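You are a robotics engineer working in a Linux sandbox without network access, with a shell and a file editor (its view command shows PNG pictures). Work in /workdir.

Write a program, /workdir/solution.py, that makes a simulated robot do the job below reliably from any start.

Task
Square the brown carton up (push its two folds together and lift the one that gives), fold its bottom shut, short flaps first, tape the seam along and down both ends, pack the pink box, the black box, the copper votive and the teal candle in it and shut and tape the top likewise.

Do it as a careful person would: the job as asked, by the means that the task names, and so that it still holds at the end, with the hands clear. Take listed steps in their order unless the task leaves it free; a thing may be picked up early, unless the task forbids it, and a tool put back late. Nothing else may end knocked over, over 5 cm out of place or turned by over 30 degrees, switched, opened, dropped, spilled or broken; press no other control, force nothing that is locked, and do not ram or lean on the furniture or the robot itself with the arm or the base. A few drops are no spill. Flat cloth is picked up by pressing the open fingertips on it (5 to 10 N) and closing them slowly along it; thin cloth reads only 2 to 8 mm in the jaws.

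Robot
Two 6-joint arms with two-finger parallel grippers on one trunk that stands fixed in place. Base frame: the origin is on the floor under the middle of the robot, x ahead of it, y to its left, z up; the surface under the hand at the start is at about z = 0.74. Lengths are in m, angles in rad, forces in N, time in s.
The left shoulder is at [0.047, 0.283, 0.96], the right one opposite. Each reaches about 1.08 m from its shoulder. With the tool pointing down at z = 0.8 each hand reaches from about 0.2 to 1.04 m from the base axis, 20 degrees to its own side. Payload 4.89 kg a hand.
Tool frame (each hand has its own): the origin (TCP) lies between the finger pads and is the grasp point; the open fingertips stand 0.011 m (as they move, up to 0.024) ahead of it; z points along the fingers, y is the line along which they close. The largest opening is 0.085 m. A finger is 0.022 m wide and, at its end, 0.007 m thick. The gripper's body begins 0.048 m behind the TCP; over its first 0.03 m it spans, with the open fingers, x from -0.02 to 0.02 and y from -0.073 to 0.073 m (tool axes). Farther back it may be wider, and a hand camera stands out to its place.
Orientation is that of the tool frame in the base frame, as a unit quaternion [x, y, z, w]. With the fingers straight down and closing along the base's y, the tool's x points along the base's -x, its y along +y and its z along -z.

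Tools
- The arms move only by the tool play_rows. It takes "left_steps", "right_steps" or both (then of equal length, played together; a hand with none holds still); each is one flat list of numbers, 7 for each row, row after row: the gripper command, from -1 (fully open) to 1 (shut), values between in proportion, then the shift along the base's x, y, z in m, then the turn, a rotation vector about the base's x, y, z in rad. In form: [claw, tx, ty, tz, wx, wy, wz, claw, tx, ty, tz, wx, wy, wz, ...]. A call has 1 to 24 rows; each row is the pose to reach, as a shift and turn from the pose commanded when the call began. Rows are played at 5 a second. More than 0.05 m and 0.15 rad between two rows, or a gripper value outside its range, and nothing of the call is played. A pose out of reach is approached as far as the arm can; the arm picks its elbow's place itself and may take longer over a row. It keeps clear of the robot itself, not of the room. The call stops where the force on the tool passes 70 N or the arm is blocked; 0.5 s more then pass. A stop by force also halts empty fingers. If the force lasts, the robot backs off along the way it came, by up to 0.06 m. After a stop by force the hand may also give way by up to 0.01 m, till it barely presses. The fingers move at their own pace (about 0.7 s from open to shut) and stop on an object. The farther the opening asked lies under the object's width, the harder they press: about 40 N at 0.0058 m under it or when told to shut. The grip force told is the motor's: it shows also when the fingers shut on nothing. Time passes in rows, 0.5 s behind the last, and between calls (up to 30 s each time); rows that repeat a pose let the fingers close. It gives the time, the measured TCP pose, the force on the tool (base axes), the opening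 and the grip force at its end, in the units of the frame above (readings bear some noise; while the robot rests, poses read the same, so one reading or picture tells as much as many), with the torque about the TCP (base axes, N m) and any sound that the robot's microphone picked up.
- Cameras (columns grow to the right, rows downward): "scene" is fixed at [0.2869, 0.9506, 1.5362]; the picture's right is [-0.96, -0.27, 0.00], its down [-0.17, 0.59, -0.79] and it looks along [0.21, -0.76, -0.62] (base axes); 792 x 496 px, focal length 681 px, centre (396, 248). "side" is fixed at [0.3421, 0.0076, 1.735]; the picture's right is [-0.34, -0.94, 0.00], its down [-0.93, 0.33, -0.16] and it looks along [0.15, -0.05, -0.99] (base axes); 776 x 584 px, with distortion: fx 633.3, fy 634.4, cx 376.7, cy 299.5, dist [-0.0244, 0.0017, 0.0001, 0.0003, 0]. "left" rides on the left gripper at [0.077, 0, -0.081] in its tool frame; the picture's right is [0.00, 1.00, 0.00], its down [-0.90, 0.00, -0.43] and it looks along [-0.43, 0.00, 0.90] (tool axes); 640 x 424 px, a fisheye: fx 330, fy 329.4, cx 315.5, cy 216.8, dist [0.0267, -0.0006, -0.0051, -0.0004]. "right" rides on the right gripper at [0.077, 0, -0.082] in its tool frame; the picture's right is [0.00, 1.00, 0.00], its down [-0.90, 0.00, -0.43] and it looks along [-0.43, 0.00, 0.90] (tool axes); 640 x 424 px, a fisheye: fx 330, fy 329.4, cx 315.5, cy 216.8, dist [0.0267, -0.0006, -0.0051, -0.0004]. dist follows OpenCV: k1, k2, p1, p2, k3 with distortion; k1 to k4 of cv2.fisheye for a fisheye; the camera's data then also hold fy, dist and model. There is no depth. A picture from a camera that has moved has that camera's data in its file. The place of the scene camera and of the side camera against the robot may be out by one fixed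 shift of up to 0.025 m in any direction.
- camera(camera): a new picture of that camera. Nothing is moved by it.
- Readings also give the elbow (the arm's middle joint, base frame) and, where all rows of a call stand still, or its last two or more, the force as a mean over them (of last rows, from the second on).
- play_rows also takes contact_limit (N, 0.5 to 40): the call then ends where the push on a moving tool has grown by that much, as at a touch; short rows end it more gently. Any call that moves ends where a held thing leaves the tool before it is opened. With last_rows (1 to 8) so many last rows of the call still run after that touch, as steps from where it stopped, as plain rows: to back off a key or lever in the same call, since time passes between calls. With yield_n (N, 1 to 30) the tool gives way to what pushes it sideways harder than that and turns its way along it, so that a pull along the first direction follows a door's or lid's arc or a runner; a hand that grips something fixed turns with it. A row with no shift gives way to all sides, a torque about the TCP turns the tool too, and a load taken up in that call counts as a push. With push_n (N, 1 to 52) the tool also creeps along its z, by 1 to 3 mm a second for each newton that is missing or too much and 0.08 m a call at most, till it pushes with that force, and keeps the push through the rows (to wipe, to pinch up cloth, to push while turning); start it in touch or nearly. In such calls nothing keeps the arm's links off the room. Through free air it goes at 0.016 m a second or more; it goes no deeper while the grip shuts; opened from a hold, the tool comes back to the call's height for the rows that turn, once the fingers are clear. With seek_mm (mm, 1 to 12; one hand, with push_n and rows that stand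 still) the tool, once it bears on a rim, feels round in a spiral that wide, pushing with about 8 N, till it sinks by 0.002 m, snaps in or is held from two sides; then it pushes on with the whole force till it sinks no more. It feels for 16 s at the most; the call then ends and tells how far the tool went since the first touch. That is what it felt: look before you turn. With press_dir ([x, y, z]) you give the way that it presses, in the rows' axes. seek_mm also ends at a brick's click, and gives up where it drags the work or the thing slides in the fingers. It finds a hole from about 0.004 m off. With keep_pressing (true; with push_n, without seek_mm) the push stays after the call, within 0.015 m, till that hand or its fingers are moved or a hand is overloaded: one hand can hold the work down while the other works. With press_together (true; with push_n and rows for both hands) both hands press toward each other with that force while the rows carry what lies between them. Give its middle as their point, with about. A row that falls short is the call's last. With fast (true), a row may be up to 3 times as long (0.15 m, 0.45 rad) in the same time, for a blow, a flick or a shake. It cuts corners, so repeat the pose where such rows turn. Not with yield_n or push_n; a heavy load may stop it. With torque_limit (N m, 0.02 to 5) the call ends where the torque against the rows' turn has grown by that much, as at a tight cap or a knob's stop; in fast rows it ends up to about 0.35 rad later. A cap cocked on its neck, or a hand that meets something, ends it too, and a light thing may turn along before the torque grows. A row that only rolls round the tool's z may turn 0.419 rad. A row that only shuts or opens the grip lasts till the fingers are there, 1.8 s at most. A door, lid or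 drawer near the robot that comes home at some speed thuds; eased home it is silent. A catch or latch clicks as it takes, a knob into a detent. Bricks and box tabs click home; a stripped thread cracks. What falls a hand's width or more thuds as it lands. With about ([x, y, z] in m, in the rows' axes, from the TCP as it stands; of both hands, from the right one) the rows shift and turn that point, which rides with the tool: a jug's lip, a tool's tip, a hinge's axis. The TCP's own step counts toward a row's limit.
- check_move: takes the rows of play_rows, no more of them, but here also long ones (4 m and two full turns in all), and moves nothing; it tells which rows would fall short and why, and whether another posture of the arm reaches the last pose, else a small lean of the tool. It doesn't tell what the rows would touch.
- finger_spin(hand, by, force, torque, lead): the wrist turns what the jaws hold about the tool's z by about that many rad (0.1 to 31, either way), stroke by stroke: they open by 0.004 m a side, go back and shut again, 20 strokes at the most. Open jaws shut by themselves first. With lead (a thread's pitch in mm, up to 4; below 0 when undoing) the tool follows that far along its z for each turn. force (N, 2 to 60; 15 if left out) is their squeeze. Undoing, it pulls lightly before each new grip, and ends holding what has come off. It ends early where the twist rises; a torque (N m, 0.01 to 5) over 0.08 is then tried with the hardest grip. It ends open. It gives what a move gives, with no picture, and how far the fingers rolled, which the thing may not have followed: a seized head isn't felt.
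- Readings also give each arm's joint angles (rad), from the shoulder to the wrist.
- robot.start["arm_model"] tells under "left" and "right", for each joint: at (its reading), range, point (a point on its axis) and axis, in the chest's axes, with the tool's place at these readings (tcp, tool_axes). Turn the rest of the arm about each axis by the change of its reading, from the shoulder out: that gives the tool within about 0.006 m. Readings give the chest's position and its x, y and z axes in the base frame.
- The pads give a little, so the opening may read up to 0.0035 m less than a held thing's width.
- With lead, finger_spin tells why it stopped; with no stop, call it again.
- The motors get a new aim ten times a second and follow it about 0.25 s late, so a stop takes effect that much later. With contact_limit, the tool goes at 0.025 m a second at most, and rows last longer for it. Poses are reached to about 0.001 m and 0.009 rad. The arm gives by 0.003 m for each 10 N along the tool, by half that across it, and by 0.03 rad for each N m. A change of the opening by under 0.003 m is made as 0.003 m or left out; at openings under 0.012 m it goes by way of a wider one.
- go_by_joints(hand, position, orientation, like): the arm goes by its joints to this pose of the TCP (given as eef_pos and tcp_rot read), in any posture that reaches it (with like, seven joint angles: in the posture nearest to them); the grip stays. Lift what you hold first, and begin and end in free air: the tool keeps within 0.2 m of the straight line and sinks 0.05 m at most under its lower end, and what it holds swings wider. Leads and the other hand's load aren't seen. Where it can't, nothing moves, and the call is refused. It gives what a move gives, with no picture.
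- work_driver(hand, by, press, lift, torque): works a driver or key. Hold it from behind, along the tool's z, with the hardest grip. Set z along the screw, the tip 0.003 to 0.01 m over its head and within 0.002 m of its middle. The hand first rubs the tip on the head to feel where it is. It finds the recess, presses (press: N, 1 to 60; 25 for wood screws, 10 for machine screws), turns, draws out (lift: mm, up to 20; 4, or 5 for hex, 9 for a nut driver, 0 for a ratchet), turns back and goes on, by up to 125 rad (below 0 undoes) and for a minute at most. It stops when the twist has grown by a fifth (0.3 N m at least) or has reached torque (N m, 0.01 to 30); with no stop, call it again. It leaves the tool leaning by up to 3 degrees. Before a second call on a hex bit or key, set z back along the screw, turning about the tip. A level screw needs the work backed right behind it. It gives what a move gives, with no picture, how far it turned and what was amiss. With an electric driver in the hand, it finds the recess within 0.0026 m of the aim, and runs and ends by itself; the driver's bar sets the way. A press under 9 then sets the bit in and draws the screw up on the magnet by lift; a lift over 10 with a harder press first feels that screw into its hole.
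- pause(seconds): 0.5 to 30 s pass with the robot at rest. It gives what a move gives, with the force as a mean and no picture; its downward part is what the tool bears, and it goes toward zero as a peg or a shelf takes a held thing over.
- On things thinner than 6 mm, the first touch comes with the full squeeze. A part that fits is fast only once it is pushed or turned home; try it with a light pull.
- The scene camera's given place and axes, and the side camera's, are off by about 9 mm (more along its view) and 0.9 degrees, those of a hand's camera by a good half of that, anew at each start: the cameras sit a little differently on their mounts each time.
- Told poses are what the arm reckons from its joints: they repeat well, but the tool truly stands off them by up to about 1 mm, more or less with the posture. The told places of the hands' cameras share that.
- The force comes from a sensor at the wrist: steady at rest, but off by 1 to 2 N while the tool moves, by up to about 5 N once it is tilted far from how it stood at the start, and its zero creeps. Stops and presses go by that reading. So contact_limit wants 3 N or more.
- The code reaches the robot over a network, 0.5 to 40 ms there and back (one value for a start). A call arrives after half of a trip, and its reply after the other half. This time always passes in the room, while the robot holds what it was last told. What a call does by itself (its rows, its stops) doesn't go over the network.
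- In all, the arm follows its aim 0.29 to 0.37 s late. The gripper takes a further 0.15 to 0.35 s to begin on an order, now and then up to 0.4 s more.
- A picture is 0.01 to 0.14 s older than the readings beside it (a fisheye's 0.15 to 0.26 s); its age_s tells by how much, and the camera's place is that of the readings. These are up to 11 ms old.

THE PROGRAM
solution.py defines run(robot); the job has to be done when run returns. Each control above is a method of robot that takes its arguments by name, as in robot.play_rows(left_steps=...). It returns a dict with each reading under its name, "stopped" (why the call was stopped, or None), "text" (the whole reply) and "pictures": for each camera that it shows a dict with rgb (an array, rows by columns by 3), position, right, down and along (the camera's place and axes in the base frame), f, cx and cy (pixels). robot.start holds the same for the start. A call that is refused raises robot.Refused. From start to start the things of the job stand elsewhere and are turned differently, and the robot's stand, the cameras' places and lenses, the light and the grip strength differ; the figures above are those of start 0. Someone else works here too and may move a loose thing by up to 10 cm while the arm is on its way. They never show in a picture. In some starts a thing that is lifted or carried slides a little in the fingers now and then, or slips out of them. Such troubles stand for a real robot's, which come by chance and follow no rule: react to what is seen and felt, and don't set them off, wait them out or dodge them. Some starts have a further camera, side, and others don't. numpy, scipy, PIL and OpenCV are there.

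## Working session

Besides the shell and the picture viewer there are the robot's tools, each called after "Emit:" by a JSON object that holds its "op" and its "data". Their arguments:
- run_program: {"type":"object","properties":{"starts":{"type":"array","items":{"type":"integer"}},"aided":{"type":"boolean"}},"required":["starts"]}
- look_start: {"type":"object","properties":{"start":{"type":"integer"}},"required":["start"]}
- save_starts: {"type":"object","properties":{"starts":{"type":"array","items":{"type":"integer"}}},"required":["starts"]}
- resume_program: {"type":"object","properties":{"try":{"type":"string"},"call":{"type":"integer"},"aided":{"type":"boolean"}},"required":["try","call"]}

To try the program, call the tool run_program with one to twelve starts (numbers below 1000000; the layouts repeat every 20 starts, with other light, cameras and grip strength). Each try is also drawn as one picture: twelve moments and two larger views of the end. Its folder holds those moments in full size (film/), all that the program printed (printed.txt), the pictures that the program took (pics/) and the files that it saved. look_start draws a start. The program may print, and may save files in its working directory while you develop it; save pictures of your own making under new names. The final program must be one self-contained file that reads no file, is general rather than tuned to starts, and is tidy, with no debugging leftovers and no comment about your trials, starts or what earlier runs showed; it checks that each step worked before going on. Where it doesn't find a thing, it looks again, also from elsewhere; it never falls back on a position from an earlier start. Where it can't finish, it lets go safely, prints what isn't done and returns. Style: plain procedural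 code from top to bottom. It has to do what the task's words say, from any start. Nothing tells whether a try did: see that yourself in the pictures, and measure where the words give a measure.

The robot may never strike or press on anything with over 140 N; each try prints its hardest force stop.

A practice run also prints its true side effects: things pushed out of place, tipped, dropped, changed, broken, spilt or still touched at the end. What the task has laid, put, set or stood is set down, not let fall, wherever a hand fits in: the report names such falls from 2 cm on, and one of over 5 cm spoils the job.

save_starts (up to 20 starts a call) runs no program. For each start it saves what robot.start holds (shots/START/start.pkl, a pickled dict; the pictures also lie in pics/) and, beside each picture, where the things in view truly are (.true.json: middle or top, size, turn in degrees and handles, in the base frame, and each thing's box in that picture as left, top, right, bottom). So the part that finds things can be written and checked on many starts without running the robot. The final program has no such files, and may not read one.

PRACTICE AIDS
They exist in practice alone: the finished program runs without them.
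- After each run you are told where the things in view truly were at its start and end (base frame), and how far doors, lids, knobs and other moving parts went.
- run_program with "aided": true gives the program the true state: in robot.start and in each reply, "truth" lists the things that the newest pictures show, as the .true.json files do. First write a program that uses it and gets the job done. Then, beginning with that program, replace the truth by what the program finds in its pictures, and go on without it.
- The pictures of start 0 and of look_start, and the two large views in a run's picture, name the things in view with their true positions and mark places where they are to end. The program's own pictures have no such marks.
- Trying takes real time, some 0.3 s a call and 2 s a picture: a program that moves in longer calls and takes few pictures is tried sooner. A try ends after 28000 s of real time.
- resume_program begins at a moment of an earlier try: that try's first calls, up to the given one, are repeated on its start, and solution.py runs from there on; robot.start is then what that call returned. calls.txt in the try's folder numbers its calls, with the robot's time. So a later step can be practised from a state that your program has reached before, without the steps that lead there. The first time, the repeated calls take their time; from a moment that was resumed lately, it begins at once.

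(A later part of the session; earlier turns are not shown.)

```bash
cd /workdir && cat src/p2_see.py src/p3_fit.py
```

```text
# ---------------------------------------------------------------- the hand cameras

def camera_pose(picture):
    axes = np.c_[picture['right'], picture['down'], picture['along']]
    return pose(picture['position'], Rotation.from_matrix(axes).as_matrix())


def viewpoint(hand, eye, target, toward):
    """The tool pose from which the hand's camera looks at target, with its picture's foot toward that side."""
    along = unit(vec(target) - eye)
    down = unit(toward - along * (toward @ along))
    return pose(eye, np.c_[np.cross(down, along), down, along]) @ inv(W['mount'][hand])


def fisheye(view, angle):
    return angle * np.polyval([*view['dist'][::-1], 1], angle * angle)


def project(view, points):
    local = apply(inv(view['told'] @ W['askew'][view['hand']]), points)
    radius = np.hypot(local[..., 0], local[..., 1]) + 1e-9
    scale = fisheye(view, np.minimum(np.arctan2(radius, local[..., 2]), 1.5)) / radius
    return local[..., :2] * scale[..., None] * view['focal'] + view['centre']


def rays(view, pixels):
    """The directions of these pixels in the camera's own frame."""
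    offset = (pixels - view['centre']) / view['focal']
    radius = norm(offset, axis=-1, keepdims=True) + 1e-9
    angle = np.interp(radius, fisheye(view, np.linspace(0, 1.5, 400)), np.linspace(0, 1.5, 400))
    return np.concatenate([offset / radius * np.sin(angle), np.cos(angle)], -1)


def sample(image, pixels):
    """The image's values at these pixels; nan outside it."""
    rows = pixels.reshape(-1, pixels.shape[-2], 2).astype(np.float32)
    values = [cv2.remap(image, rows[i:i + 30000], None, cv2.INTER_LINEAR, borderValue=[np.nan] * 4)
              for i in range(0, len(rows), 30000)]
    return np.concatenate(values).reshape(pixels.shape[:-1] + image.shape[2:])


def make_view(hand, picture):
    """A picture with its colours balanced on the grey table, and nan where the robot is in the way."""
    view = {'hand': hand, 'told': camera_pose(picture), 'dist': picture['dist'], 'raw': picture['rgb'],
            'focal': vec(picture['f'], picture['fy']), 'centre': vec(picture['cx'], picture['cy'])}
    hidden = (cv2.blur(picture['rgb'].max(2), (5, 5)) < 3).astype(np.uint8)
    for other in HANDS:
        for ball in arm_balls(other, solve_joints(other, W['at'][other]), opening(other)):
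            local = apply(inv(view['told']), ball[:3])
            if local[2] > max(ball[3], 0.2 * norm(local)):
                size = 1.15 * np.arcsin(ball[3] / norm(local)) * picture['f'] + 14
                cv2.circle(hidden, project(view, ball[:3]).astype(int), int(size), 1, -1)
    colours = cv2.GaussianBlur(picture['rgb'].astype(np.float32), (0, 0), 0.6) + 1
    colours[hidden > 0] = np.nan
    seen = colours[::3, ::3].reshape(-1, 3)
    seen = seen[(seen[:, 1] > 70) & (seen.max(1) < 235)]
    tints = np.log(seen / seen[:, 1:2])
    tint = np.zeros(3)
    for width in (0.2, 0.12, 0.08, 0.05):
        near = norm(tints - tint, axis=1) < width
        tint = np.median(tints[near], 0) if near.sum() > 200 else tint
    level = np.median(seen[near, 1]) if near.sum() > 200 else 140
    view['colours'] = (colours / np.exp(tint) / level).astype(np.float32)
    return view


def look(hand):
    reply = W['robot'].camera(camera=hand)
    note(reply)
    return make_view(hand, reply['pictures'][hand])


def calibrate(views):
    """Find how each camera truly sits on its hand, from spots that several pictures show."""
    sift = cv2.SIFT_create(1500, contrastThreshold=0.02, enable_precise_upscale=True)
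    spots = []
    for view in views:
        points, codes = sift.detectAndCompute(cv2.cvtColor(view['raw'], cv2.COLOR_RGB2GRAY),
                                              np.isfinite(view['colours'][..., 0]).astype(np.uint8))
        spots.append((rays(view, vec([point.pt for point in points])), codes))
    pairs = []
    for i, j in itertools.combinations(range(len(views)), 2):
        found = [(a.queryIdx, a.trainIdx) for a, b in cv2.BFMatcher().knnMatch(spots[i][1], spots[j][1], k=2)
                 if a.distance < 0.75 * b.distance]
        if found:
            first, second = np.transpose(found)
            pairs.append((i, j, spots[i][0][first], spots[j][0][second]))

    def askew(values):
        return {hand: pose(v[:3], Rotation.from_rotvec(v[3:]).as_matrix()) for hand, v in zip(HANDS, values.reshape(2, 6))}

    def misses(values):
        mounts = askew(values)
        frames = [view['told'] @ mounts[view['hand']] for view in views]
        out = []
        for i, j, a, b in pairs:
            a, b, line = a @ frames[i][:3, :3].T, b @ frames[j][:3, :3].T, unit(frames[j][:3, 3] - frames[i][:3, 3])
            across = np.cross(a, line)
            out.append(np.sum(across * b, 1) / np.hypot(norm(across, axis=1), norm(np.cross(b, line), axis=1)))
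        return np.concatenate(out) * 330

    values = np.zeros(12)
    for scale in (4, 1.5, 0.5):
        good = np.abs(misses(values)) < 4 * scale
        values = least_squares(lambda v: np.r_[misses(v)[good], v * np.tile(np.repeat([60, 30], 3), 2)], values,
                               loss='cauchy', f_scale=scale, x_scale=0.01).x
    W['askew'] = askew(values)
    return good.sum()


# ---------------------------------------------------------------- finding things by their outlines

def ramp(value, low, high):
    return np.clip((value - low) / (high - low), 0, 1)


def printed(light):
    """How much fine bright print there is about each pixel."""
    light = np.nan_to_num(light)
    return cv2.blur(cv2.morphologyEx(light, cv2.MORPH_TOPHAT, np.ones((5, 5))), (11, 11))


# How much a pixel looks like each kind of thing, from its log red/green, log blue/green and log brightness.
TONES = {
    'card': lambda r, b, l: ramp(r - b, 0.08, 0.38) * ramp(-b - 0.5 * r, -0.06, 0.03),
    'tape': lambda r, b, l: ramp(r - b, 0.55, 0.8) * ramp(-b, 0.3, 0.45),
    'red': lambda r, b, l: ramp(r + 0.6 * b, 0.1, 0.55) * ramp(b, 0.3, 0.1),
    'pink': lambda r, b, l: ramp(r + b, 0.03, 0.13) * ramp(b, -0.03, 0.02) * ramp(l, -0.6, -0.3),
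    'teal': lambda r, b, l: ramp(-r, 0.08, 0.38) * ramp(b, 0.2, 0.1),
    'black': lambda r, b, l: np.maximum(ramp(-l, 0.15, 0.65), ramp(printed(l), 0.03, 0.1)) * ramp(np.abs(r + b / 2), 0.15, 0.07),
    'copper': lambda r, b, l: ramp(r, 0.05, 0.25) * ramp(r + b, -0.04, 0.06) * ramp(b, 0.03, -0.02) * ramp(r, 0.8, 0.65),
    'grey': lambda r, b, l: ramp(np.hypot(r, b), 0.2, 0.08) * ramp(l, -0.7, -0.35),
    'paper': lambda r, b, l: ramp(l, 0.0, 0.25) * ramp(r - b, 0.02, 0.07) * ramp(r - b, 0.33, 0.22),
    'any': lambda r, b, l: np.dstack([2.5 * r, 2.5 * b, l]),
}


def tone(view, kind):
    if kind not in view:
        red, green, blue = np.moveaxis(np.log(view['colours']), -1, 0)
        view[kind] = TONES[kind](red - green, blue - green, green).astype(np.float32)
    return view[kind]


def contrast(inner, outer, kind):
    return np.tanh(2 * norm(inner - outer, axis=-1)) if kind == 'any' else inner - outer


def rectangle(x0, x1, y0, y1, z):
    return vec((x0, y0, z), (x1, y0, z), (x1, y1, z), (x0, y1, z))


def disc(x, y, radius, z):
    angles = np.arange(0, 360, 15)
    return np.c_[x + radius * cos(angles), y + radius * sin(angles), np.full(24, z)]


def prism(top, depth):
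    """The faces of a solid that reaches this far down from its top face."""
    return [top] + [vec(a, b, b - depth * Z, a - depth * Z) for a, b in zip(top, np.roll(top, -1, 0))]


def outline(faces):
    """Points along the faces' edges, as weights on the faces' corners; and for each its edge's way and outward way."""
    corners = np.concatenate(faces)
    spacing = np.ptp(corners, axis=0).max() / 24
    weights, ways, outs, first = [], [], [], 0
    for face in faces:
        for i, (a, b) in enumerate(zip(face, np.roll(face, -1, 0))):
            count, way, radial = int(norm(b - a) / spacing) + 1, unit(b - a), a - face.mean(0)
            row = np.zeros((count, len(corners)))
            row[:, first + (i + 1) % len(face)] = (np.arange(count) + 0.5) / count
            row[:, first + i] = 1 - row.sum(1)
            weights.append(row)
            ways += [way] * count
            outs += [unit(radial - way * (radial @ way))] * count
        first += len(face)
    return np.concatenate(weights), vec(ways), vec(outs)


def silhouette(view, faces):
    filled = np.zeros(view['raw'].shape[:2], np.uint8)
    for face in faces:
        border = np.linspace(face, np.roll(face, -1, 0), 6, axis=1).reshape(-1, 3)
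        cv2.fillPoly(filled, [np.round(project(view, border) * 16).astype(np.int32)], 1, shift=4)
    return filled


def cover(views, faces):
    """The views without what these faces fill."""
    return [dict({key: value for key, value in view.items() if key not in TONES},
                 colours=np.where(silhouette(view, faces)[..., None], np.float32('nan'), view['colours'])) for view in views]


def rim(view, faces, points, ways, outs):
    """The points' pixels and outward normals, and which of them lie on the solid's silhouette."""
    pixels = project(view, points)
    normals = unit(project(view, points + 0.001 * ways) - pixels)[:, ::-1] * [1, -1]
    normals *= np.sign(np.sum(normals * (project(view, points + 0.001 * outs) - pixels), 1))[:, None]
    beyond = sample(silhouette(view, faces).astype(np.float32), pixels[:, None] + normals[:, None] * [[2.5], [4.5]])
    return pixels, normals, beyond.max(1) < 0.5


def grid(x, y, half_x, half_y, step):
    """Points on the table's plane round x, y."""
    xs, ys = (middle + step * np.arange(-round(half / step), round(half / step) + 1) for middle, half in ((x, half_x), (y, half_y)))
    return np.stack(np.meshgrid(xs, ys, [TABLE]), -1).reshape(-1, 3)


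def search(faces, kind, views, places, yaws, inset, near=None):
    """The x, y and yaw at which the shape is most plainly of its kind inside and not outside, and its score.

    A solid is judged by the silhouette that it shows at the pose near; flat faces need no such pose."""
    weights, ways, outs = outline(faces)
    points = weights @ np.concatenate(faces)
    places = places[:, None]
    picks = [np.arange(len(points)) for _ in views]
    if near is not None:
        placed = [apply(near, face) for face in faces]
        picks = [np.flatnonzero(rim(view, placed, apply(near, points), ways @ near[:3, :3].T, outs @ near[:3, :3].T)[2]) for view in views]

    def score(origins, axes, most):
        total, count, seen = np.zeros((3, len(origins)))
        for view, pick in zip(views, picks):
            pick = pick[np.linspace(0, len(pick) - 1, min(most, len(pick))).astype(int)]
            if len(pick):
                inner, outer = (sample(tone(view, kind), project(view, origins + (points + s * inset * outs)[pick] @ axes)) for s in (-1, 1))
                steps = contrast(inner, outer, kind)
                total += np.nansum(steps, 1)
                count += np.isfinite(steps).sum(1) + 0.1 * len(pick)
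                seen = np.maximum(seen, np.isfinite(steps).mean(1))
        return total / np.maximum(count, 1), 0.2 + 0.8 * seen

    turns = np.stack([turn(Z, yaw)[:3, :3].T for yaw in yaws])
    rough = np.stack([np.multiply(*score(places, axes, 12)) for axes in turns])
    which_yaw, which_place = np.unravel_index(np.argsort(-rough, axis=None)[:400], rough.shape)
    fine, weight = score(places[which_place], turns[which_yaw], 100)
    best = np.argmax(fine * weight)
    return vec(*places[which_place[best], 0, :2], yaws[which_yaw[best]]), fine[best]


def fit(shape, kind, views, start, trust=(), reaches=(10, 6, 3, 3), frame=flat_pose):
    """Move a shape (x, y, yaw, then the shape's own values, each known to about trust) onto its edges in the views.

    Returns the values, and the share of its visible outline that then lies on an edge."""
    def faces_at(values):
        return [apply(frame(*values[:3]), face) for face in shape(*values[3:])]

    values = vec(start)
    scale = vec(0.05, 0.05, 30, *trust)
    for reach in reaches:
        faces = faces_at(values)
        weights, ways, outs = outline(faces)
        offsets = np.arange(-reach - 1.5, reach + 1.6, 0.5)
        middles, edges, visible = offsets[3:-3], [], 0
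        for view in views:
            pixels, normals, outside = rim(view, faces, weights @ np.concatenate(faces), ways, outs)
            profile = sample(tone(view, kind), pixels[:, None] + offsets[:, None] * normals[:, None])
            drop = contrast(profile[:, :-6], profile[:, 6:], kind)
            if kind == 'any':
                outside |= weights[:, :len(faces[0])].any(1)
            outside &= np.isfinite(drop).all(1)
            drop = np.nan_to_num(drop).clip(0)
            peak = middles[(drop * (1 - 0.4 * np.abs(middles) / reach)).argmax(1)]
            drop = drop ** 2 * (np.abs(middles - peak[:, None]) < 2.1)
            found = pixels + normals * (drop @ middles / (drop.sum(1) + 1e-9))[:, None]
            good = outside & (drop.max(1) > 0.06)
            edges.append((view, weights[good], found[good], normals[good]))
            visible += outside.sum()

        def misses(trial):
            corners = np.concatenate(faces_at(trial))
            return np.concatenate([np.sum((project(view, w @ corners) - found) * normals, 1) for view, w, found, normals in edges]
                                  + [(trial - start) / scale])

        values = least_squares(misses, values, x_scale=scale, loss='cauchy', f_scale=reach / 4, max_nfev=12).x
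    return values, (np.abs(misses(values)[:-len(values)]) < 1.8).sum() / (visible + 5)


# ---------------------------------------------------------------- the things

# Half the carton's length and width between its walls' middles, the flaps' length, and the height of the
# long flaps' hinges when it stands on its open top flaps and when it stands on its shut bottom.
LONG, SHORT, FLAP, BOTTOM_UP, UPRIGHT = 0.107, 0.082, 0.081, 0.182, 0.105
LYING = pose((0.1315, 0, 0.0837), np.c_[Y, -Z, -X])

# name: (tone, length (0 if round), width, height)
GOODS = {'pink box': ('pink', 0.09, 0.048, 0.046), 'black box': ('black', 0.08, 0.045, 0.034),
         'copper votive': ('copper', 0, 0.05, 0.062), 'teal candle': ('teal', 0, 0.048, 0.066)}


def flat_shape():
    return (prism(rectangle(-0.1315, 0.1315, -0.182, 0.022, 0.012), 0.009) + prism(rectangle(-0.1315, 0.1315, 0, 0.182, 0.0035), 0.0035)
            + [rectangle(-0.128, 0.128, 0.02, 0.182, 0.009), rectangle(-0.05, 0.05, -0.186, 0.186, 0.008)])


def carton_shape(hinge, shear, *bends):
    """The set-up carton with its upper flaps (far, left, near, right) bent inward by so many degrees."""
    skew = np.eye(3)
    skew[1, 0] = np.tan(np.radians(shear))
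    faces = []
    for out, bend in zip((X, Y, -X, -Y), bends):
        along = np.cross(Z, out)
        half, width, top = (LONG, SHORT, hinge - 0.0035) if out[0] else (SHORT, LONG, hinge)
        crease, way = out * (half + 0.001) + top * Z, FLAP * (Z * cos(bend) - out * sin(bend))
        faces.append(vec([crease + s * (width + 0.001) * along - z * Z for s, z in ((-1, 0), (1, 0), (1, top), (-1, top))]) @ skew)
        faces.append(vec([crease + s * (width - 0.005) * along + k * way for s, k in ((-1, 0), (1, 0), (1, 1), (-1, 1))]) @ skew)
    return faces


def good_shape(name):
    _, length, width, height = GOODS[name]
    if length:
        return prism(rectangle(-length / 2, length / 2, -width / 2, width / 2, height), height)
    return prism(disc(0, 0, width / 2, height), 0.01)


def gun_shape():
    return [disc(0.037, 0.0095, 0.0385, 0.054)] + prism(rectangle(-0.1535, -0.027, -0.029, -0.007, 0.041), 0.024)


def leaflet_shape():
    return [vec((-0.0965, -0.21, 0.002), (0.0965, -0.21, 0.265), (0.0965, 0.21, 0.265), (-0.0965, 0.21, 0.002))]


def table_shape():
    return [rectangle(0, 0.6, 0, 0.9, 0)]


def hull(T, points):
    """An obstacle, as the planes round these points of frame T."""
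    return np.unique(ConvexHull(apply(T, points)).equations.round(6), axis=0)


def place_thing(name, T):
    """Note where a thing is, and the room that it takes."""
    if name in GOODS and not GOODS[name][1]:
        T = pose(T[:3, 3])
    W['things'][name] = T
    if name in GOODS:
        top = good_shape(name)[0] if GOODS[name][1] else disc(0, 0, GOODS[name][2] * 0.53, GOODS[name][3])[::3]
        W['blocks'][name] = hull(T, np.r_[top, top * (1, 1, 0)])
    elif name == 'gun':
        rim = (-0.155, -0.031), (-0.155, -0.005), (0.02, 0.066), (0.06, 0.066), (0.1, 0.03), (0.158, -0.04), (0.15, -0.067)
        W['blocks'][name] = hull(T, [(x, y, z) for x, y in rim for z in (0, 0.058)])
    elif name == 'leaflet':
        W['blocks'][name] = hull(T, np.r_[rectangle(-0.1, 0.1, -0.212, 0.212, 0), rectangle(0.09, 0.1, -0.212, 0.212, 0.268)])
    elif name == 'table':
        W['blocks']['lamp beside it'] = block(T @ shift(0.455, -0.28, -0.7), (0.065, 0.365, 1.015))
        W['blocks']['wall behind it'] = block(T @ shift(0.735, 0.3, -0.7), (0.2, 2, 2))
        W['blocks']['its far end'] = hull(T, np.r_[rectangle(0, 0.6, 0.86, 1.7, 0), rectangle(0, 0.6, 1.15, 1.7, 0.35)])
    elif name == 'flat':
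        W['blocks']['carton'] = block(T, (0.263, 0.372, 0.013))
```

```bash
cd /workdir && cat src/p4_moves.py src/p5_find.py
```

```text
# ---------------------------------------------------------------- the hands' paths, in the carton's own frame
# x runs along the seam, y to the left and z up from the table. A path is a list of (left, right) tool poses.

AWAY = tool((0.5, 0.55, 1.22), -Z, -X)
ROLLER = vec(0.1415, -0.0505, 0)
GUN_LEAN, GUN_SAG = 25, 41
GUN_BALLS = vec([(0.1415, -0.0505, z, 0.016) for z in (-0.015, 0.015)] + [(0.1, -0.03, 0, 0.03), (0.038, 0.009, 0, 0.06)]
                + [(x, -0.018, 0, 0.017) for x in (-0.145, -0.12, -0.095)])
GUN_BALLS[:, 2] += 0.029
SPOTS = {'pink box': (0.036, 0.029, 0.028, 4), 'black box': (-0.036, -0.031, 0.025, 4),
         'copper votive': (0.038, -0.048, 0.026, 10), 'teal candle': (-0.038, 0.046, 0.024, 10)}


def touching(point, normal, z, x, gap=0.0):
    """The pose in which the shut fingertips, or with a gap the one on the normal's side, touch a face at this point."""
    axes = tool(point, z, x)[:3, :3]
    thick = 0.0035 if gap else 0.007
    return tip(point + normal * (0.011 * abs(normal @ axes[:, 0]) + thick * abs(normal @ axes[:, 1])), z, x, gap)


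def on_flap(out, hinge, bend, radius, face=1):
    """A point on the outer (or inner) face of the flap on that side, and the face's normal."""
    half, height = (LONG, hinge - 0.0035) if out[0] else (SHORT, hinge)
    normal = face * (out * cos(bend) + Z * sin(bend))
    return out * (half - radius * sin(bend)) + Z * (height + radius * cos(bend)) + 0.0018 * normal, normal


def slide_pair(height):
    """Both hands, shut, over the flat carton's walls."""
    return [tip((0, side * 0.1, height), lean(10, side * Y), -X) for side in (1, -1)]


def at_fold(side, y, z, tilt):
    return tool((0, y, z), lean(tilt, side * Y), Y) @ shift(side * 0.011, 0, -tip_ahead(0.05))


def squaring_pair(angle, squeeze):
    """Both hands at the flat carton's folds when its short walls stand at this angle, pushed together by so much."""
    left = vec(0.185 - 0.16 * (1 - cos(min(angle, 90))), 0.0033)
    foot = left - (0.21, 0)
    right = foot + 0.16 * vec(-cos(angle), sin(angle))
    inward = squeeze * unit(left - right)
    sink = np.interp(angle, (30, 45), (0, 0.015))
    right += sink * (vec(sin(6), -1) if angle < 84 else vec(cos(angle), -sin(angle)))
    return [at_fold(1, left[0] - inward[0], left[1], np.interp(angle, (45, 100), (6, 30))), at_fold(-1, *(right + inward), 6)]


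def pinch_pair(slant, back=0.0):
    """Both hands on the short bottom flaps of the sleeve, or so far short of them."""
    return [tool((side * LONG, 0, 0.2435), (0, cos(slant), -sin(slant)), Z) @ up(-back) for side in (1, -1)]


def carry_frames(start, end, middle, height):
    """Frames that lift the carton, turn it about its middle with that at this height, and set it down."""
    first, last = start @ shift(middle), end @ shift(middle)
    high = [up(TABLE + height - T[2, 3]) @ T for T in (first, last)]
    return [T @ shift(-vec(middle)) for T in [first] + [blend(*high, k) for k in np.linspace(0, 1, 9)] + [last]]


def upend_frames(lying, standing):
    return carry_frames(lying @ LYING, standing, (0, 0, 0.1315), 0.185)


def short_flaps_path(hinge, splay):
    """Both hands, shut, fold the short flaps against each other."""
    path = [[shift(0, 0.03, 0) @ touching(*on_flap(side * X, hinge, bend, radius), lean(tilt, side * X), Y)
             for side, tilt in ((1, min(30 + 0.3 * bend, 42)), (-1, 30))]
            for bend, radius in ((0, 0.061), (12, 0.061), (25, 0.061), (40, 0.061), (58, 0.056), (76, 0.049), (90, 0.042))]
    outside = [shift(side * (0.012 + FLAP * sin(splay)), 0, 0) @ T for side, T in zip((1, -1), path[0])]
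    return [[up(0.05) @ T for T in outside], outside] + path


def straddle_path(hinge):
    """The open right hand folds the near flap again and comes down on both short flaps."""
    return [shift(0.046, -0.018, 0) @ touching(*on_flap(-X, hinge, bend, 0.061), lean(7, -Y), Y, WIDE) for bend in (15, 30, 45, 60, 75, 94)]


def left_flap_path(hinge, splay):
    path = [shift(-0.045, 0, 0) @ touching(*on_flap(Y, hinge, bend, radius), lean(45, Y), Y)
            for bend, radius in ((0, 0.065), (15, 0.065), (30, 0.065), (45, 0.063), (60, 0.058), (75, 0.052), (90, 0.046))]
    outside = shift(0, 0.012 + FLAP * sin(splay), -0.005) @ path[0]
    return [shift(0, 0.01, 0.045) @ outside, outside] + path


def right_flap_path(hinge, splay):
    """The half-open right hand folds the right flap and comes down on both long flaps."""
    path = [shift(0.06, 0.0335, 0) @ touching(*on_flap(-Y, hinge, bend, 0.0485), lean(20, X), -X, 0.06) for bend in range(0, 91, 15)]
    outside = shift(0, -0.012 - FLAP * sin(splay), 0) @ path[0]
    return [up(0.06) @ outside, outside] + path


def side_hold(hinge):
    return tip((-0.02, -0.062, hinge), lean(42, (-0.35, -1, 0)), vec(-1, 0.35, 0))


def gun_grip(slant):
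    """The left hand on the gun's handle, in the frame of the gun as it lies."""
    return tool((-0.052, -0.018, 0.029), lean(slant, -X), -X)


def taping_pose(hinge, x, z, pitch):
    """The left hand when the gun's roller is at x and so far over the hinges, with the gun pitched head forward."""
    axes = np.c_[(sin(pitch), 0, -cos(pitch)), (-cos(pitch), 0, -sin(pitch)), Y]
    return pose(vec(x, 0, hinge + z) - axes @ (ROLLER + 0.029 * Z), axes) @ gun_grip(GUN_LEAN)


def truing_pose(hinge, gap):
    """The left hand when the side of the gun's head is at this distance from the carton's left wall."""
    return shift(0, SHORT + 0.031 + gap, 0) @ taping_pose(hinge, 0.01, -0.03, -5)


def gun_load(*slants):
    return np.concatenate([carried(inv(gun_grip(slant)), GUN_BALLS) for slant in slants])


def squeeze_pair(frame, point, gap, spread):
    """Both hands' fingertips at this distance from the long walls, either side of a point of the carton."""
    middle = apply(frame, point)
    return [tip(middle + side * (SHORT + 0.0018 + gap) * Y, (0.707 * cos(spread), -side * sin(spread), -0.707 * cos(spread)),
                side * Y * (1 if spread < 40 else -1), 0.06) @ shift(0.011 if spread < 40 else -0.011, 0, 0) for side in (1, -1)]


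# The taped carton's frame as it stands bottom up, lies on its end and stands upright, and where it is squeezed.
TUMBLES = [np.eye(4), shift(-0.093, 0, 0.1088) @ turn(Y, 90), shift(0, 0, 0.186) @ turn(Y, 180)]
SQUEEZED = [(0, 0, 0.13), (0, 0, 0.12)]


def tumble_path(k, start, end, spread, gap):
    """Both hands' poses through the k-th quarter turn, from carton frame start to end, and the carton's frames."""
    frames = carry_frames(start @ TUMBLES[k], end @ TUMBLES[k + 1], (0, 0, 0.093), 0.165)
    grips = [inv(TUMBLES[k]) @ T for T in squeeze_pair(TUMBLES[k], SQUEEZED[k], gap, spread)]
    return [[frame @ T for T in grips] for frame in frames], frames


def splay_path(out):
    """Both hands, shut, bend two opposite top flaps outward."""
    aside = np.cross(Z, out) * (0.02 if out[0] else -0.03)
    path = [[shift(side * aside) @ touching(*on_flap(side * out, UPRIGHT, bend, 0.066, -1), lean(12, side * out), side * out)
             for side in (1, -1)] for bend in (0, -12, -24, -36, -48)]
    inside = [shift(-side * 0.012 * out) @ T for side, T in zip((1, -1), path[0])]
    return [[up(0.045) @ T for T in inside], inside] + path


def good_grip(name):
    """The right hand on a good, in the good's frame; it leans toward its camera, which is on the good's +x side."""
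    _, _, width, height = GOODS[name]
    return tip((0, 0, height - SPOTS[name][2]), lean(SPOTS[name][3], X), X, width)


def packed_pose(name):
    x, y = SPOTS[name][:2]
    return shift(x, y, 0.0075) @ turn(Z, -90 * np.sign(y))


def box_balls(x, y, z0, z1):
    """Small balls over the faces of a box."""
    cells = vec(list(itertools.product(range(5), range(4), range(5))))
    cells = cells[((cells == 0) | (cells == (4, 3, 4))).any(1)]
    return np.c_[cells / (4, 3, 4) * (2 * x, 2 * y, z1 - z0) + (-x, -y, z0), np.full(len(cells), 0.004)]


# ---------------------------------------------------------------- finding the things

# For each hand's camera: where it is, the spot of the table that it looks at, and the side of its picture's foot.
SURVEY = [(((0.38, 0.35, 1.3), (0.62, 0.35), 0), ((0.32, -0.18, 1.3), (0.55, -0.15), 0)),
          (((0.55, 0.24, 1.26), (0.6, -0.1), -75), ((0.5, -0.25, 1.36), (0.6, -0.42), -70)),
          (((0.55, 0.42, 1.28), (0.65, 0.55), 70), ((0.55, -0.14, 1.26), (0.6, 0.18), 75)),
          (((0.56, 0.25, 1.23), (0.56, 0.2), 0), ((0.54, -0.14, 1.23), (0.54, -0.12), 0))]

# name: tone, shape, the faces to search by, step, yaws, inset, and the least score and share of outline that will do
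SOUGHT = {
    'flat': ('card', flat_shape, [rectangle(-0.131, 0.131, -0.183, 0.183, 0.008)], 0.02, range(-88, 89, 8), 0.015, 0.45, 0.6),
    'table': ('grey', table_shape, table_shape(), 0.02, range(-60, 31, 5), 0.02, 0.15, 0.25),
    'leaflet': ('paper', leaflet_shape, leaflet_shape(), 0.02, range(-66, 37, 6), 0.012, 0.1, 0.3),
    'gun': ('red', gun_shape, gun_shape()[:2], 0.012, range(-120, 121, 10), 0.009, 0.35, 0.55),
}


def values_of(T):
    return vec(T[0, 3], T[1, 3], heading(T))


def table_places(step, near=None):
    """Places to search: all over the table, or round a pose."""
    places = grid(0.6, 0.1, 0.6, 0.7, step) if near is None else grid(*near[:2, 3], 0.13, 0.13, step)
    if 'table' not in W['things']:
        return places
    local = apply(inv(W['things']['table']), places)
    return places[(local[:, :2] > 0).all(1) & (local[:, :2] < (0.62, 1.1)).all(1)]


def find(name, views, near=None):
    """The pose of a thing in these views, sought everywhere or round near; None if it is not to be seen."""
    if name in GOODS:
        return find_good(name, views, near)
    kind, shape, faces, step, yaws, inset, least_score, least_share = SOUGHT[name]
    places = table_places(step, near)
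    if name == 'table':
        places = grid(0.32, -0.25, 0.28, 0.26, step)
        views = cover(views, [apply(W['things']['flat'], rectangle(-0.15, 0.15, -0.2, 0.2, 0.005))])
    guess, score = search(faces, kind, views, places, yaws, inset)
    values, share = fit(shape, kind, views, guess)
    trace(name, values, score, share)
    return flat_pose(*values) if score > least_score and share > least_share else None


def find_good(name, views, near):
    kind, length, _, _ = GOODS[name]
    faces = good_shape(name)
    places = table_places(0.01, near)
    places = places[norm(places - W['base']['right'], axis=1) < 0.97]
    if 'leaflet' in W['things']:
        views = cover(views, [apply(W['things']['leaflet'], face) for face in leaflet_shape()])
    spots = np.c_[places + 0.005 * Z, np.full(len(places), 0.01)][:, None]
    places = places[ball_gap(spots, [W['blocks'][other] for other in ('carton', 'gun', 'leaflet') if other in W['blocks']]) > 0]
    best, merit = None, 0
    for _ in range(3):
        guess, score = search(faces[:1], kind, views, places, range(0, 180, 15) if length else [0], 0.009)
        yaws = guess[2] + np.arange(-24, 25, 6) if length else [0]
        start, _ = search(faces[:1], 'any', views, grid(*guess[:2], 0.024, 0.024, 0.004), yaws, 0.003)
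        values, share = fit(lambda: faces, 'any', views, start, reaches=(3, 3))
        trace(name, values, score, share)
        if share > 0.65 and score > 0.12 and share + score > merit:
            best, merit = flat_pose(values[0], values[1], values[2] if length else 0), share + score
        if merit > 1.2 or score < 0.12:
            break
        places = places[norm(places[:, :2] - guess[:2], axis=1) > 0.03]
    return best


# state: the carton's own frame in its frame on the table, its upper hinges' height, its upper flaps' bend and how sure that is
STATES = {'lying': (LYING, BOTTOM_UP, 0, 3), 'sleeve': (np.eye(4), BOTTOM_UP, 0, 8), 'bottom shut': (np.eye(4), BOTTOM_UP, 90, 0.5),
          'on end': (TUMBLES[1], BOTTOM_UP, 90, 0.5), 'open': (np.eye(4), UPRIGHT, 0, 8), 'splayed': (np.eye(4), UPRIGHT, -22, 8),
          'top shut': (np.eye(4), UPRIGHT, 90, 0.5), 'bottom sprung': (np.eye(4), BOTTOM_UP, 45, 2), 'top sprung': (np.eye(4), UPRIGHT, 45, 2)}


def carton_faces(state, shear, *bends):
    return [apply(STATES[state][0], face) for face in carton_shape(STATES[state][1], shear, *bends)]


def find_carton(state, views):
    """The share of the carton's outline that is seen if it is in this state, and its x, y, yaw, shear and bends."""
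    near = W['things']['carton']
    usual, trust = [0] + [STATES[state][2]] * 4, [5] + [STATES[state][3]] * 4
    guess, score = search(carton_faces(state, *usual), 'card', views, grid(*near[:2, 3], 0.144, 0.144, 0.012),
                          heading(near) + np.arange(-48, 49, 6), 0.01, near)
    values, share = fit(lambda *own: carton_faces(state, *own), 'card', views, (*guess, *usual), trust, (14, 10, 6, 3, 3))
    trace(state, values, score, share)
    return share, values


def place_carton(state, T, *own):
    own = own or [0] + [STATES[state][2]] * 4
    W['things']['carton'], W['shear'], W['bends'] = T, own[0], vec(own[1:])
    W['blocks']['carton'] = hull(T, np.concatenate(carton_faces(state, *own)))


def vantage(hand, target, distance, swing=0, other=None):
    """A pose with room from which the hand's camera looks down at the target, from its own side if it can.

    The other hand is at the poses other meanwhile, if they are given."""
    wanted = SIDE[hand] * (125 + swing)
    options = sorted(itertools.product(range(0, 360, 15), (50, 60, 70, 80), (1, 1.2)),
                     key=lambda o: abs(wrap(o[0] - wanted)) + 1.5 * abs(o[1] - 58) + 100 * o[2])
    poses = vec([viewpoint(hand, target + scale * distance * vec(cos(around) * cos(high), sin(around) * cos(high), sin(high)),
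                           target, -vec(cos(around), sin(around), 0)) for around, high, scale in options])
    q = {hand: solve_joints(hand, poses)[:, None]}
    if other is not None:
        second = HANDS[hand == 'left']
        q[second] = solve_joints(second, np.reshape(other, (1, -1, 4, 4)))
    free = room(q, obstacles(), dict.fromkeys(HANDS, WIDE), W['load'], only=hand).min(1)
    if free.max() < 0:
        raise Stuck('no place to look from')
    return poses[np.argmax(free >= min(0.04, free.max()))]


def inspect(target, distance, swing, hands):
    """Two pictures of a spot: one from each hand, or from two places of one hand."""
    views = []
    for aside in (0, -55)[:3 - len(hands)]:
        poses = {hand: W['aim'][hand] for hand in HANDS if hand not in hands}
        for hand in hands:
            poses[hand] = vantage(hand, target, distance, swing + aside, poses.get(HANDS[hand == 'left']))
        travel(**{hand: poses[hand] for hand in hands})
        views += [look(hand) for hand in hands]
    return views


def see_carton(*states, hands=HANDS):
    """Look at the carton, from elsewhere if need be; note where it is and return which of these states it is in."""
    middle = apply(W['things']['carton'], 0.1 * Z)
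    for distance, swing, least in ((0.42, 0, 0.5), (0.5, 35, 0.46), (0.55, -30, 0.42)):
        views = inspect(middle, distance, swing, hands)
        share, values, state = max(((*find_carton(state, views), state) for state in states), key=lambda found: found[0])
        if share > least:
            place_carton(state, flat_pose(*values[:3]), *values[3:])
            return state
    return None


def hands_for(name):
    return ['right'] if name in GOODS else ['left'] if name == 'gun' else HANDS


def find_again(name):
    """Look for a thing that may not be where it was: round that place, then from farther off and everywhere."""
    last = W['things'][name]
    for distance, swing, near in ((0.34, 0, last), (0.4, 60, last), (0.45, 30, None), (0.55, -30, None)):
        found = find(name, inspect(last[:3, 3], distance, swing, hands_for(name)), near)
        if found is not None:
            return place_thing(name, found)
    raise Stuck('the %s is not to be found' % ('carton' if name == 'flat' else name))


def same_place(a, b):
    return norm(a[:3, 3] - b[:3, 3]) < 0.01 and abs(wrap(heading(a) - heading(b), 180)) < 8


def still_there(name):
    """Take a last look from where the hands hover, and from elsewhere in doubt; note where the thing is."""
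    last, hovering = W['things'][name], {hand: W['aim'][hand] for hand in hands_for(name)}
    found = find(name, [look(hand) for hand in hovering], last)
    if found is not None and same_place(found, last):
        place_thing(name, found)
        return True
    find_again(name)
    if same_place(W['things'][name], last):
        travel(**hovering)
    return same_place(W['things'][name], last)


def survey():
    must(move(*[up(max(0, 1.13 - W['aim'][hand][2, 3])) @ W['aim'][hand] for hand in HANDS]), 'raising the hands')
    W['blocks']['unknown'] = block(shift(0.9, 0, 0), (1.3, 2, 1.05))
    views = []
    for aside in (0, 0.06, -0.05):
        for pair in SURVEY:
            travel(*[viewpoint(hand, vec(eye) + aside * X, (*spot, TABLE), vec(cos(foot), sin(foot), 0))
                     for hand, (eye, spot, foot) in zip(HANDS, pair)])
            views += [look(hand) for hand in HANDS]
        calibrate(views)
        W['things'] = {}
        for name in (*SOUGHT, *GOODS):
            found = find(name, views)
            if found is None:
                break
            place_thing(name, found)
        else:
            del W['blocks']['unknown']
            return
    raise Stuck('not found: ' + name)
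```

```bash
cd /workdir && cat src/p6_plan.py src/p9_run.py src/x_dev.py
```

```text
# ---------------------------------------------------------------- choosing where to work

def leg(left=None, right=None, gaps=(0, 0), load=None):
    """A stretch of work to be checked for room: each hand's poses and opening, and what the left hand carries.

    A left hand with no poses waits at AWAY."""
    poses = {hand: np.reshape(T, (-1, 4, 4)) for hand, T in zip(HANDS, (left, right)) if T is not None}
    return poses, dict(zip(HANDS, gaps)), {'left': load}


def least_room(frames, legs, blocks, least=None):
    """For each frame, the least room that the arms have on these legs; frames with none are not followed up."""
    least = np.full(len(frames), 0.04) if least is None else least.copy()
    for poses, gaps, loads in legs:
        alive = np.flatnonzero(least > 0)
        for part in np.array_split(alive, len(alive) // 400 + 1) if len(alive) else ():
            q = {hand: solve_joints(hand, frames[part, None] @ T) for hand, T in poses.items()}
            free = room({'left': solve_joints('left', AWAY), **q}, blocks, gaps, loads).min(1)
            for angles in q.values():
                free[(np.abs(np.diff(angles, axis=1)) > 2.6).any((1, 2))] = -1
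            least[part] = np.minimum(least[part], free)
    return least


def low_balls(legs, bulk):
    """Those balls, of the hands on these legs and of the carton's bulk, that come low enough to meet a good."""
    balls = np.concatenate([bulk] + [carried(T, hand_balls(gaps[hand])).reshape(-1, 4) for poses, gaps, _ in legs for hand, T in poses.items()])
    return balls[balls[:, 2] - balls[:, 3] < 0.085]


def goods_near(balls, margin):
    """For each good, whether it stands within this margin of balls[..., n, 4]."""
    return np.stack([ball_gap(balls, [W['blocks'][name]]) < margin for name in GOODS], -1)


def table_room(frames, x, y):
    """How far a rectangle of these half sizes stays inside the table's front and right edges."""
    corners = carried(inv(W['things']['table']) @ frames, np.c_[rectangle(-x, x, -y, y, 0), np.zeros(4)])
    return corners[..., :2].min((-1, -2))


def closing_legs(hinge, splay):
    short, straddle = short_flaps_path(hinge, splay), straddle_path(hinge)
    left, right = left_flap_path(hinge, splay), right_flap_path(hinge, splay)
    return [leg(*zip(*short[:2], short[-1])), leg(short[-1][0], [straddle[0], straddle[-1]], (0, WIDE)),
            leg(left[:2] + left[-1:], straddle[-1], (0, WIDE)), leg(left[-1], right[:2] + right[-1:], (0, 0.06))]


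def taping_legs(hinge):
    first = [taping_pose(hinge, *at) for at in ((-0.145, 0.01, 15), (-0.14, -0.047, 15), (-0.045, 0.012, -3))]
    second = [taping_pose(hinge, *at) for at in ((-0.04, 0.012, -5), (0.09, 0.012, -52), (0.125, -0.063, -52), (0.125, -0.063, -35), (0.155, -0.05, -35))]
    return [leg(second, side_hold(hinge), (0.022, 0), gun_load(GUN_LEAN)),
            leg(first, right_flap_path(hinge, 0)[-1], (0.022, 0.06), gun_load(GUN_LEAN)),
            leg([truing_pose(hinge, gap) for gap in (0.07, 0)], right_flap_path(hinge, 0)[-1], (0.022, 0.06), gun_load(GUN_LEAN))]


def tumble_legs(spread):
    base = up(TABLE)
    paths = [inv(base) @ tumble_path(k, base, base, spread, 0.012)[0][::5] for k in (1, 0)]
    return [leg(*zip(up(0.06) @ path[0], *path), gaps=(0.06, 0.06)) for path in paths]


def packing_legs():
    splays = [leg(*zip(*splay_path(out)[::6])) for out in (X, Y)]
    return splays + [leg(right=[up(h) @ packed_pose(name) @ good_grip(name) for h in (0, 0.2)], gaps=(0, 0.055)) for name in GOODS]


def stations():
    """Where to fold, tape and pack the carton, best first; with the way to squeeze it there and the low balls of that work."""
    places = grid(0.54, 0.08, 0.2, 0.2, 0.02)
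    frames = vec([pose(place) @ turn(Z, yaw) for place in places for yaw in range(-8, 49, 8)])
    fixed = obstacles('carton', *GOODS)
    bulk = np.r_[box_balls(0.125, 0.1, 0.01, 0.26), box_balls(0.145, 0.12, 0.15, 0.19), box_balls(0.145, 0.09, 0.02, 0.2)]
    least = np.minimum(table_room(frames, 0.115, 0.09), ball_gap(carried(frames, bulk), fixed)).clip(max=0.02)
    for hinge, spin in ((UPRIGHT, 0), (BOTTOM_UP, 0), (BOTTOM_UP, 4)):
        least = least_room(frames @ turn(Z, spin), taping_legs(hinge), obstacles('carton', 'gun', *GOODS), least)
    least = least_room(frames, closing_legs(UPRIGHT, 25) + closing_legs(BOTTOM_UP, 0) + packing_legs(), fixed, least)
    options = []
    for spread in (45, 32):
        free = least_room(frames, tumble_legs(spread), fixed, least)
        around = uniform_filter(free.clip(0).reshape(21, 21, -1), 3, mode='constant').ravel()
        balls = low_balls(tumble_legs(spread) + taping_legs(BOTTOM_UP), bulk)
        for i in np.flatnonzero(free > 0):
            placed = carried(frames[i], balls)
            options.append((free[i] + around[i] - 0.006 * goods_near(placed, 0.012).sum(), frames[i], spread, placed))
    return [option[1:] for option in sorted(options, key=lambda option: -option[0])]


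def upend_room(lying, station, slant, blocks):
    """The least room while the sleeve is taken from where it lies to the station, and the low balls of that."""
    frames = upend_frames(lying, station)
    pairs = [[frames[0] @ T for T in pinch_pair(slant, 0.065)]] + [[frame @ T for T in pinch_pair(slant)] for frame in frames[:2] + frames[3::2] + frames[-1:]]
    legs = [leg(*zip(*pairs, [station @ T for T in pinch_pair(slant, 0.06)]), gaps=(0.03, 0.03))]
    bulk = carried(vec(frames), box_balls(0.11, 0.085, 0.002, 0.26))
    free = min(least_room(np.eye(4)[None], legs, blocks)[0], ball_gap(bulk[1:], blocks).min())
    lowered = [({hand: up(-TABLE) @ T for hand, T in poses.items()}, gaps, loads) for poses, gaps, loads in legs]
    return free, low_balls(lowered, bulk[1:].reshape(-1, 4) - (0, 0, TABLE, 0)) + (0, 0, TABLE, 0)


def best_upending(lying, station, blocks):
    """That room and those balls for the best slant of the hands, and the slant."""
    return max(((*upend_room(lying, station, slant, blocks), slant) for slant in (45, 55, 65)), key=lambda found: min(found[0], 0.02))


SQUARED = shift(0, -0.095, 0)


def choose_opening_place(flat, station, taken):
    """Where to square the flat carton up, as near as may be to where it lies, and the goods that are then in the way."""
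    frames = vec([pose(place) @ turn(Z, heading(flat) + spin) for place in grid(*flat[:2, 3], 0.16, 0.14, 0.02) for spin in range(-32, 33, 8)])
    way, spin = norm(frames[:, :2, 3] - flat[:2, 3], axis=1), np.tile(np.abs(range(-32, 33, 8)), len(frames) // 9)
    slid = way + spin > 1e-6
    fixed = obstacles('carton', *GOODS)
    sheet = np.c_[np.concatenate([np.linspace(a, b, 14) for face in [rectangle(-0.131, 0.131, -0.185, 0.185, 0.006)]
                                  for a, b in zip(face, np.roll(face, -1, 0))]), np.zeros(56)]
    arcs = [squaring_pair(2, -0.006)] + [squaring_pair(angle, 0) for angle in (14, 45, 100)]
    legs = [leg(*zip(*arcs), gaps=(0.05, 0.05)), leg(right=[squaring_pair(angle, 0)[1] for angle in (70, 125, 155)], gaps=(0, 0.05))]
    least = np.where(slid, ball_gap(carried(frames, sheet), fixed) - 0.006, 1)
    least = least_room(frames, legs, fixed, np.minimum(least, table_room(frames, 0.07, 0.19)).clip(max=0.02))
    least[slid] = least_room(frames, [leg(*slide_pair(0.01))], fixed, least)[slid] - 0.006
    alive = np.flatnonzero(least > 0.002)
    near = goods_near(carried(frames[alive], low_balls(legs, sheet[:0])), 0.004)
    near[slid[alive]] |= goods_near(carried(frames[alive][slid[alive]], low_balls(legs, sheet)), 0.008)
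    for share in (0.25, 0.5, 0.75):
        passing = vec([blend(flat, T, share) for T in frames[alive]]).reshape(-1, 4, 4)
        near |= goods_near(carried(passing, sheet), 0.0) & slid[alive, None]
    costs = slid[alive] + 8 * way[alive] + 0.02 * spin[alive] + 1.5 * (near & ~taken).sum(1) + 60 * (0.012 - least[alive]).clip(0)
    options = []
    for k in np.argsort(costs):
        if options and costs[k] > min(option[0] for option in options):
            break
        frame = frames[alive[k]]
        free, balls = min((best_upending(frame @ SQUARED @ shift(0, aside, 0), station, fixed)[:2] for aside in (-0.025, 0.015)), key=lambda found: found[0])
        if free > 0.002 and ball_gap(carried(blend(flat, frame, 0.5), sheet), fixed) > -0.002:
            more = goods_near(balls, 0.008) & ~near[k]
            options.append((costs[k] + 1.5 * (more & ~taken).sum() + 100 * max(0.015 - free, 0), frame, near[k] | more,
                            np.r_[balls, carried(frame, low_balls(legs, sheet)), carried(blend(flat, frame, 0.5), sheet)]))
    if not options:
        raise Stuck('no place to square the carton up at')
    return min(options, key=lambda option: option[0])[1:]


def grasp_legs(name, hold):
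    return [leg(right=[up(height) @ hold for height in (0, 0.03, 0.08, 0.2)], gaps=(0, GOODS[name][2] + 0.014))]


def choose_grasp(name, odd=False, but=()):
    """How a good is best gripped: its frame, turned, the hand's pose in that frame, and the room there.

    An odd grip, which will not do for packing, may be off the middle, shallow and tilted, and may brush other goods."""
    _, length, _, height = GOODS[name]
    frames = vec([W['things'][name] @ turn(Z, spin) for spin in range(0, 360, 180 if length else 15)])
    oddities = itertools.product((0, -0.01, 0.01, -0.02, 0.02) if length else [0], (0, SPOTS[name][2] - 0.014), (0, -10, 10, -20))
    options = []
    for offset, rise, tilt in oddities if odd else [(0, 0, 0)]:
        hold = shift(offset, 0, rise) @ turn(Y, tilt, (0, 0, height - SPOTS[name][2])) @ good_grip(name)
        free = least_room(frames, grasp_legs(name, hold), obstacles(name, *but)) + 0.007 * odd
        free = least_room(frames, grasp_legs(name, hold), obstacles(*GOODS, *but), free)
        twist = np.nan_to_num(np.abs(solve_joints('right', frames @ hold)[:, 5]), nan=9)
        merit = np.minimum(free, 0.012) - 0.0005 * twist - 0.1 * abs(offset) - 0.15 * rise - 0.0001 * abs(tilt) - (free < 0.002)
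        options += zip(merit, frames, [hold] * len(frames), free)
    return max(options, key=lambda option: option[0])[1:]


def open_carton(station):
    """The room that the carton takes while it is packed."""
    return hull(station, np.concatenate(carton_shape(UPRIGHT, 0, *[-25] * 4)) * (1.06, 1.08, 1))


def choose_parking(name):
    """A spot for a good that is out of the way of all the work, and where it can be set down and gripped again."""
    _, length, width, height = GOODS[name]
    frames = vec([pose(place) @ turn(Z, spin) for place in table_places(0.015) for spin in range(0, 360, 30)])
    ends = carried(frames, vec([(side * max(length - width, 0) / 2, 0, 0.01, width * (0.65 if length else 0.5)) for side in (1, -1)]))
    local = apply(inv(W['things']['table']), frames[:, :3, 3])
    least = np.min([ball_gap(ends, obstacles(name)) - 0.015, local[:, :2].min(1) - 0.035, 0.56 - local[:, 0]], 0).clip(max=0.012)
    least = least_room(frames, grasp_legs(name, good_grip(name)), obstacles(name) + [open_carton(W['station'])], least)
    least = least_room(frames, grasp_legs(name, choose_grasp(name, True)[1]), obstacles(name), least)
    earlier = [other for other in list(GOODS)[:list(GOODS).index(name)] if other in W['blocks']]
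    work = np.concatenate([W['work']] + [carried(np.matmul(*choose_grasp(other, True, ['carton', name])[:2]), hand_balls(GOODS[other][2] + 0.014))
                                         for other in earlier])
    spread = work[:, 3] ** 2 - (work[:, 2] - TABLE - height - 0.01).clip(0) ** 2
    work = np.c_[work[:, :2], np.full(len(work), TABLE + 0.01), np.sqrt(spread.clip(0))][spread > 0]
    for part in np.array_split(np.flatnonzero(least > 0), 20):
        least[part] = np.minimum(least[part], pair_gap(ends[part], work[None]) - 0.01)
    if least.max() <= 0.002:
        raise Stuck('no place to put the %s aside' % name)
    return frames[np.argmax(np.where(least > 0.002, least - 0.01 * norm(frames[:, :3, 3] - W['things'][name][:3, 3], axis=1), -1))]


def plan_work():
    """Choose the station. Returns where to square the carton up, and the goods to put aside first with their spots."""
    things, blocks = W['things'], W['blocks']
    for station, spread, work in stations()[:12]:
        W.update(station=station, spread=spread, things=dict(things), blocks=dict(blocks))
        try:
            W['blocks']['carton'] = open_carton(station)
            taken = goods_near(work, 0.012) | [choose_grasp(name, but=GOODS)[2] < 0.005 for name in GOODS]
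            W['blocks']['carton'] = blocks['carton']
            place, near, more = choose_opening_place(things['flat'], station, taken)
            W['work'] = np.r_[work, more]
            waiting, moves = [name for name, in_way in zip(GOODS, taken | near) if in_way], []
            while waiting:
                name = max(waiting, key=lambda name: choose_grasp(name, True)[2])
                moves.append((name, choose_parking(name)))
                place_thing(*moves[-1])
                waiting.remove(name)
            W['work at the station'] = work
            return place, moves
        except Stuck:
            continue
        finally:
            W.update(things=things, blocks=blocks)
    raise Stuck('no place to work at')



# ---------------------------------------------------------------- the job

STEPS = [('find the things', survey),
         ('square the carton up', square_up),
         ('stand it on end', stand_on_end),
         ('fold its bottom shut', lambda: fold_flaps(BOTTOM_UP)),
         ('tape its bottom', lambda: tape_seam(BOTTOM_UP)),
         ('turn it upright', turn_over),
         ('spread its top flaps', splay_flaps),
         ('pack the goods', pack_goods),
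         ('fold its top shut', lambda: fold_flaps(UPRIGHT)),
         ('tape its top', lambda: tape_seam(UPRIGHT))]


def let_go():
    """Put down what is held, as far as that can be done, and take the hands off the work."""
    chores = []
    if 'left' in W['load'] and holds_gun():
        chores += [clear_gun, return_gun]
    if 'right' in W['load'] and gripping('right'):
        chores.append(put_down)
    chores += [lambda: move(right=nudged('right', 0.08 * Z), contact_limit=15), lambda: move(left=nudged('left', 0.08 * Z), contact_limit=15)]
    for chore in chores:
        try:
            chore()
        except (Stuck, W['robot'].Refused) as why:
            print('While letting go:', why)


def run(robot):
    start_up(robot)
    for i, (_, step) in enumerate(STEPS):
        try:
            step()
        except (Stuck, robot.Refused) as why:
            let_go()
            print('Stopped: %s. Not done: %s.' % (why, '; '.join(what for what, _ in STEPS[i:])))
            return
    print('The carton is set up, packed and taped.')

import pickle, copy, traceback, time as _time
DEV = dict(log=open('log.txt', 'w'), pics=[], states={}, truth={})
np.set_printoptions(suppress=True, precision=3, linewidth=200)


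def trace(*a):
    def f(x):
        if np.shape(x) == (4, 4):
            return '(%.3f %.3f %.3f | %.1f)' % (*x[:3, 3], heading(x))
        return np.round(x * 1.0, 3) if isinstance(x, (float, np.ndarray, np.floating)) else x
    print('%6.1f' % W['reply']['time'], *[f(x) for x in a], file=DEV['log'], flush=True)


def snapshot(name):
    DEV['states'][name] = copy.deepcopy({k: v for k, v in W.items() if k != 'robot'})
    pickle.dump(DEV['states'], open('state.pkl', 'wb'))


class Proxy:
    def __init__(self, robot):
        self.r, self.start, self.Refused = robot, robot.start, robot.Refused

    def __getattr__(self, name):
        def call(**k):
            r = getattr(self.r, name)(**k)
            if name == 'camera':
                p = r['pictures'][k['camera']]
                t = r.get('truth') or []
                t = {x['name']: x for x in (t['things'] if isinstance(t, dict) else t)}
                DEV['truth'].update(t)
                DEV['pics'].append(dict({a: b for a, b in p.items() if a != 'rgb'}, hand=k['camera'], at=dict(W['at']), truth=t, t=W['reply']['time'],
                                        reply=W['reply'], askew=W['askew'], things=dict(W['things']), blocks=dict(W['blocks'])))
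                pickle.dump(DEV['pics'], open('views.pkl', 'wb'))
                c = t.get('brown carton')
                g = t.get('red tape gun')
                if g and 'left' in W['load'] and len(W['load']) == 1:
                    G = inv(W['at']['left'] @ inv(gun_grip(GUN_LEAN)))
                    m = apply(G, g['centre']) - 0.029 * Z
                    d = m + 0.029 * Z - apply(G, g['handles'][0])
                    trace('gun off', (m * 1000).round(), 'twist %.1f lean %.1f' % (np.degrees(np.arctan2(d[2], d[0])), np.degrees(np.arctan2(d[1], d[0])) - 10.8), W['reply']['left_ft_torque'])
                if c:
                    trace('  pic', len(DEV['pics']) - 1, k['camera'], 'TRUE', c['centre'], c.get('yaw'), c.get('tilt'),
                          ' '.join('%s=%d' % (''.join(w[0] for w in n.split()[2:]), x['now']) for n, x in sorted(t.items()) if 'now' in x and 'carton' in n))
                else:
                    trace('  pic', len(DEV['pics']) - 1, k['camera'])
            else:
                extra = ' | '.join(l for l in r['text'].split('\n') if not l.startswith(('left_', 'right_', 'time', 'chest', 'left joints', 'right joints')))
                print('%6.1f' % r['time'], '   .', *['%s%s F%s o%.0f' % (h[0], np.round(vec(r[h + '_eef_pos']) * 1000).astype(int).tolist(), r[h + '_contact_force'], r[h + '_opening'] * 1000) + ('g%.0f' % r[h + '_finger_force'] if r[h + '_finger_force'] > 2 and r[h + '_opening'] > .001 else '')
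                                                 for h in HANDS], extra[:230], file=DEV['log'], flush=True)
                if DEV.get('spy'):
                    note(r)
                    self.camera(camera='scene')
            return r
        return call


def run(robot):
    if not STATE:
        start_up(Proxy(robot))
    else:
        W['robot'] = Proxy(robot)
        W.update(pickle.loads(__import__('zlib').decompress(__import__('base64').b64decode(STATE))))
    for i, (what, step) in list(enumerate(STEPS))[FIRST:LAST]:
        snapshot(i)
        DEV['spy'] = i in SPY
        trace('=====', i, what)
        try:
            step()
        except (Exception, SystemExit) as why:
            print('FAILED', i, what, repr(why)[:200], 't=%.0f' % W['reply']['time'])
            trace(traceback.format_exc())
            W['robot'].camera(camera='scene')
            isinstance(why, SystemExit) or let_go()
            break
    else:
        snapshot(i + 1)
        print('done', i, 't=%.0f' % W['reply']['time'])
    W['robot'].camera(camera='scene')
```

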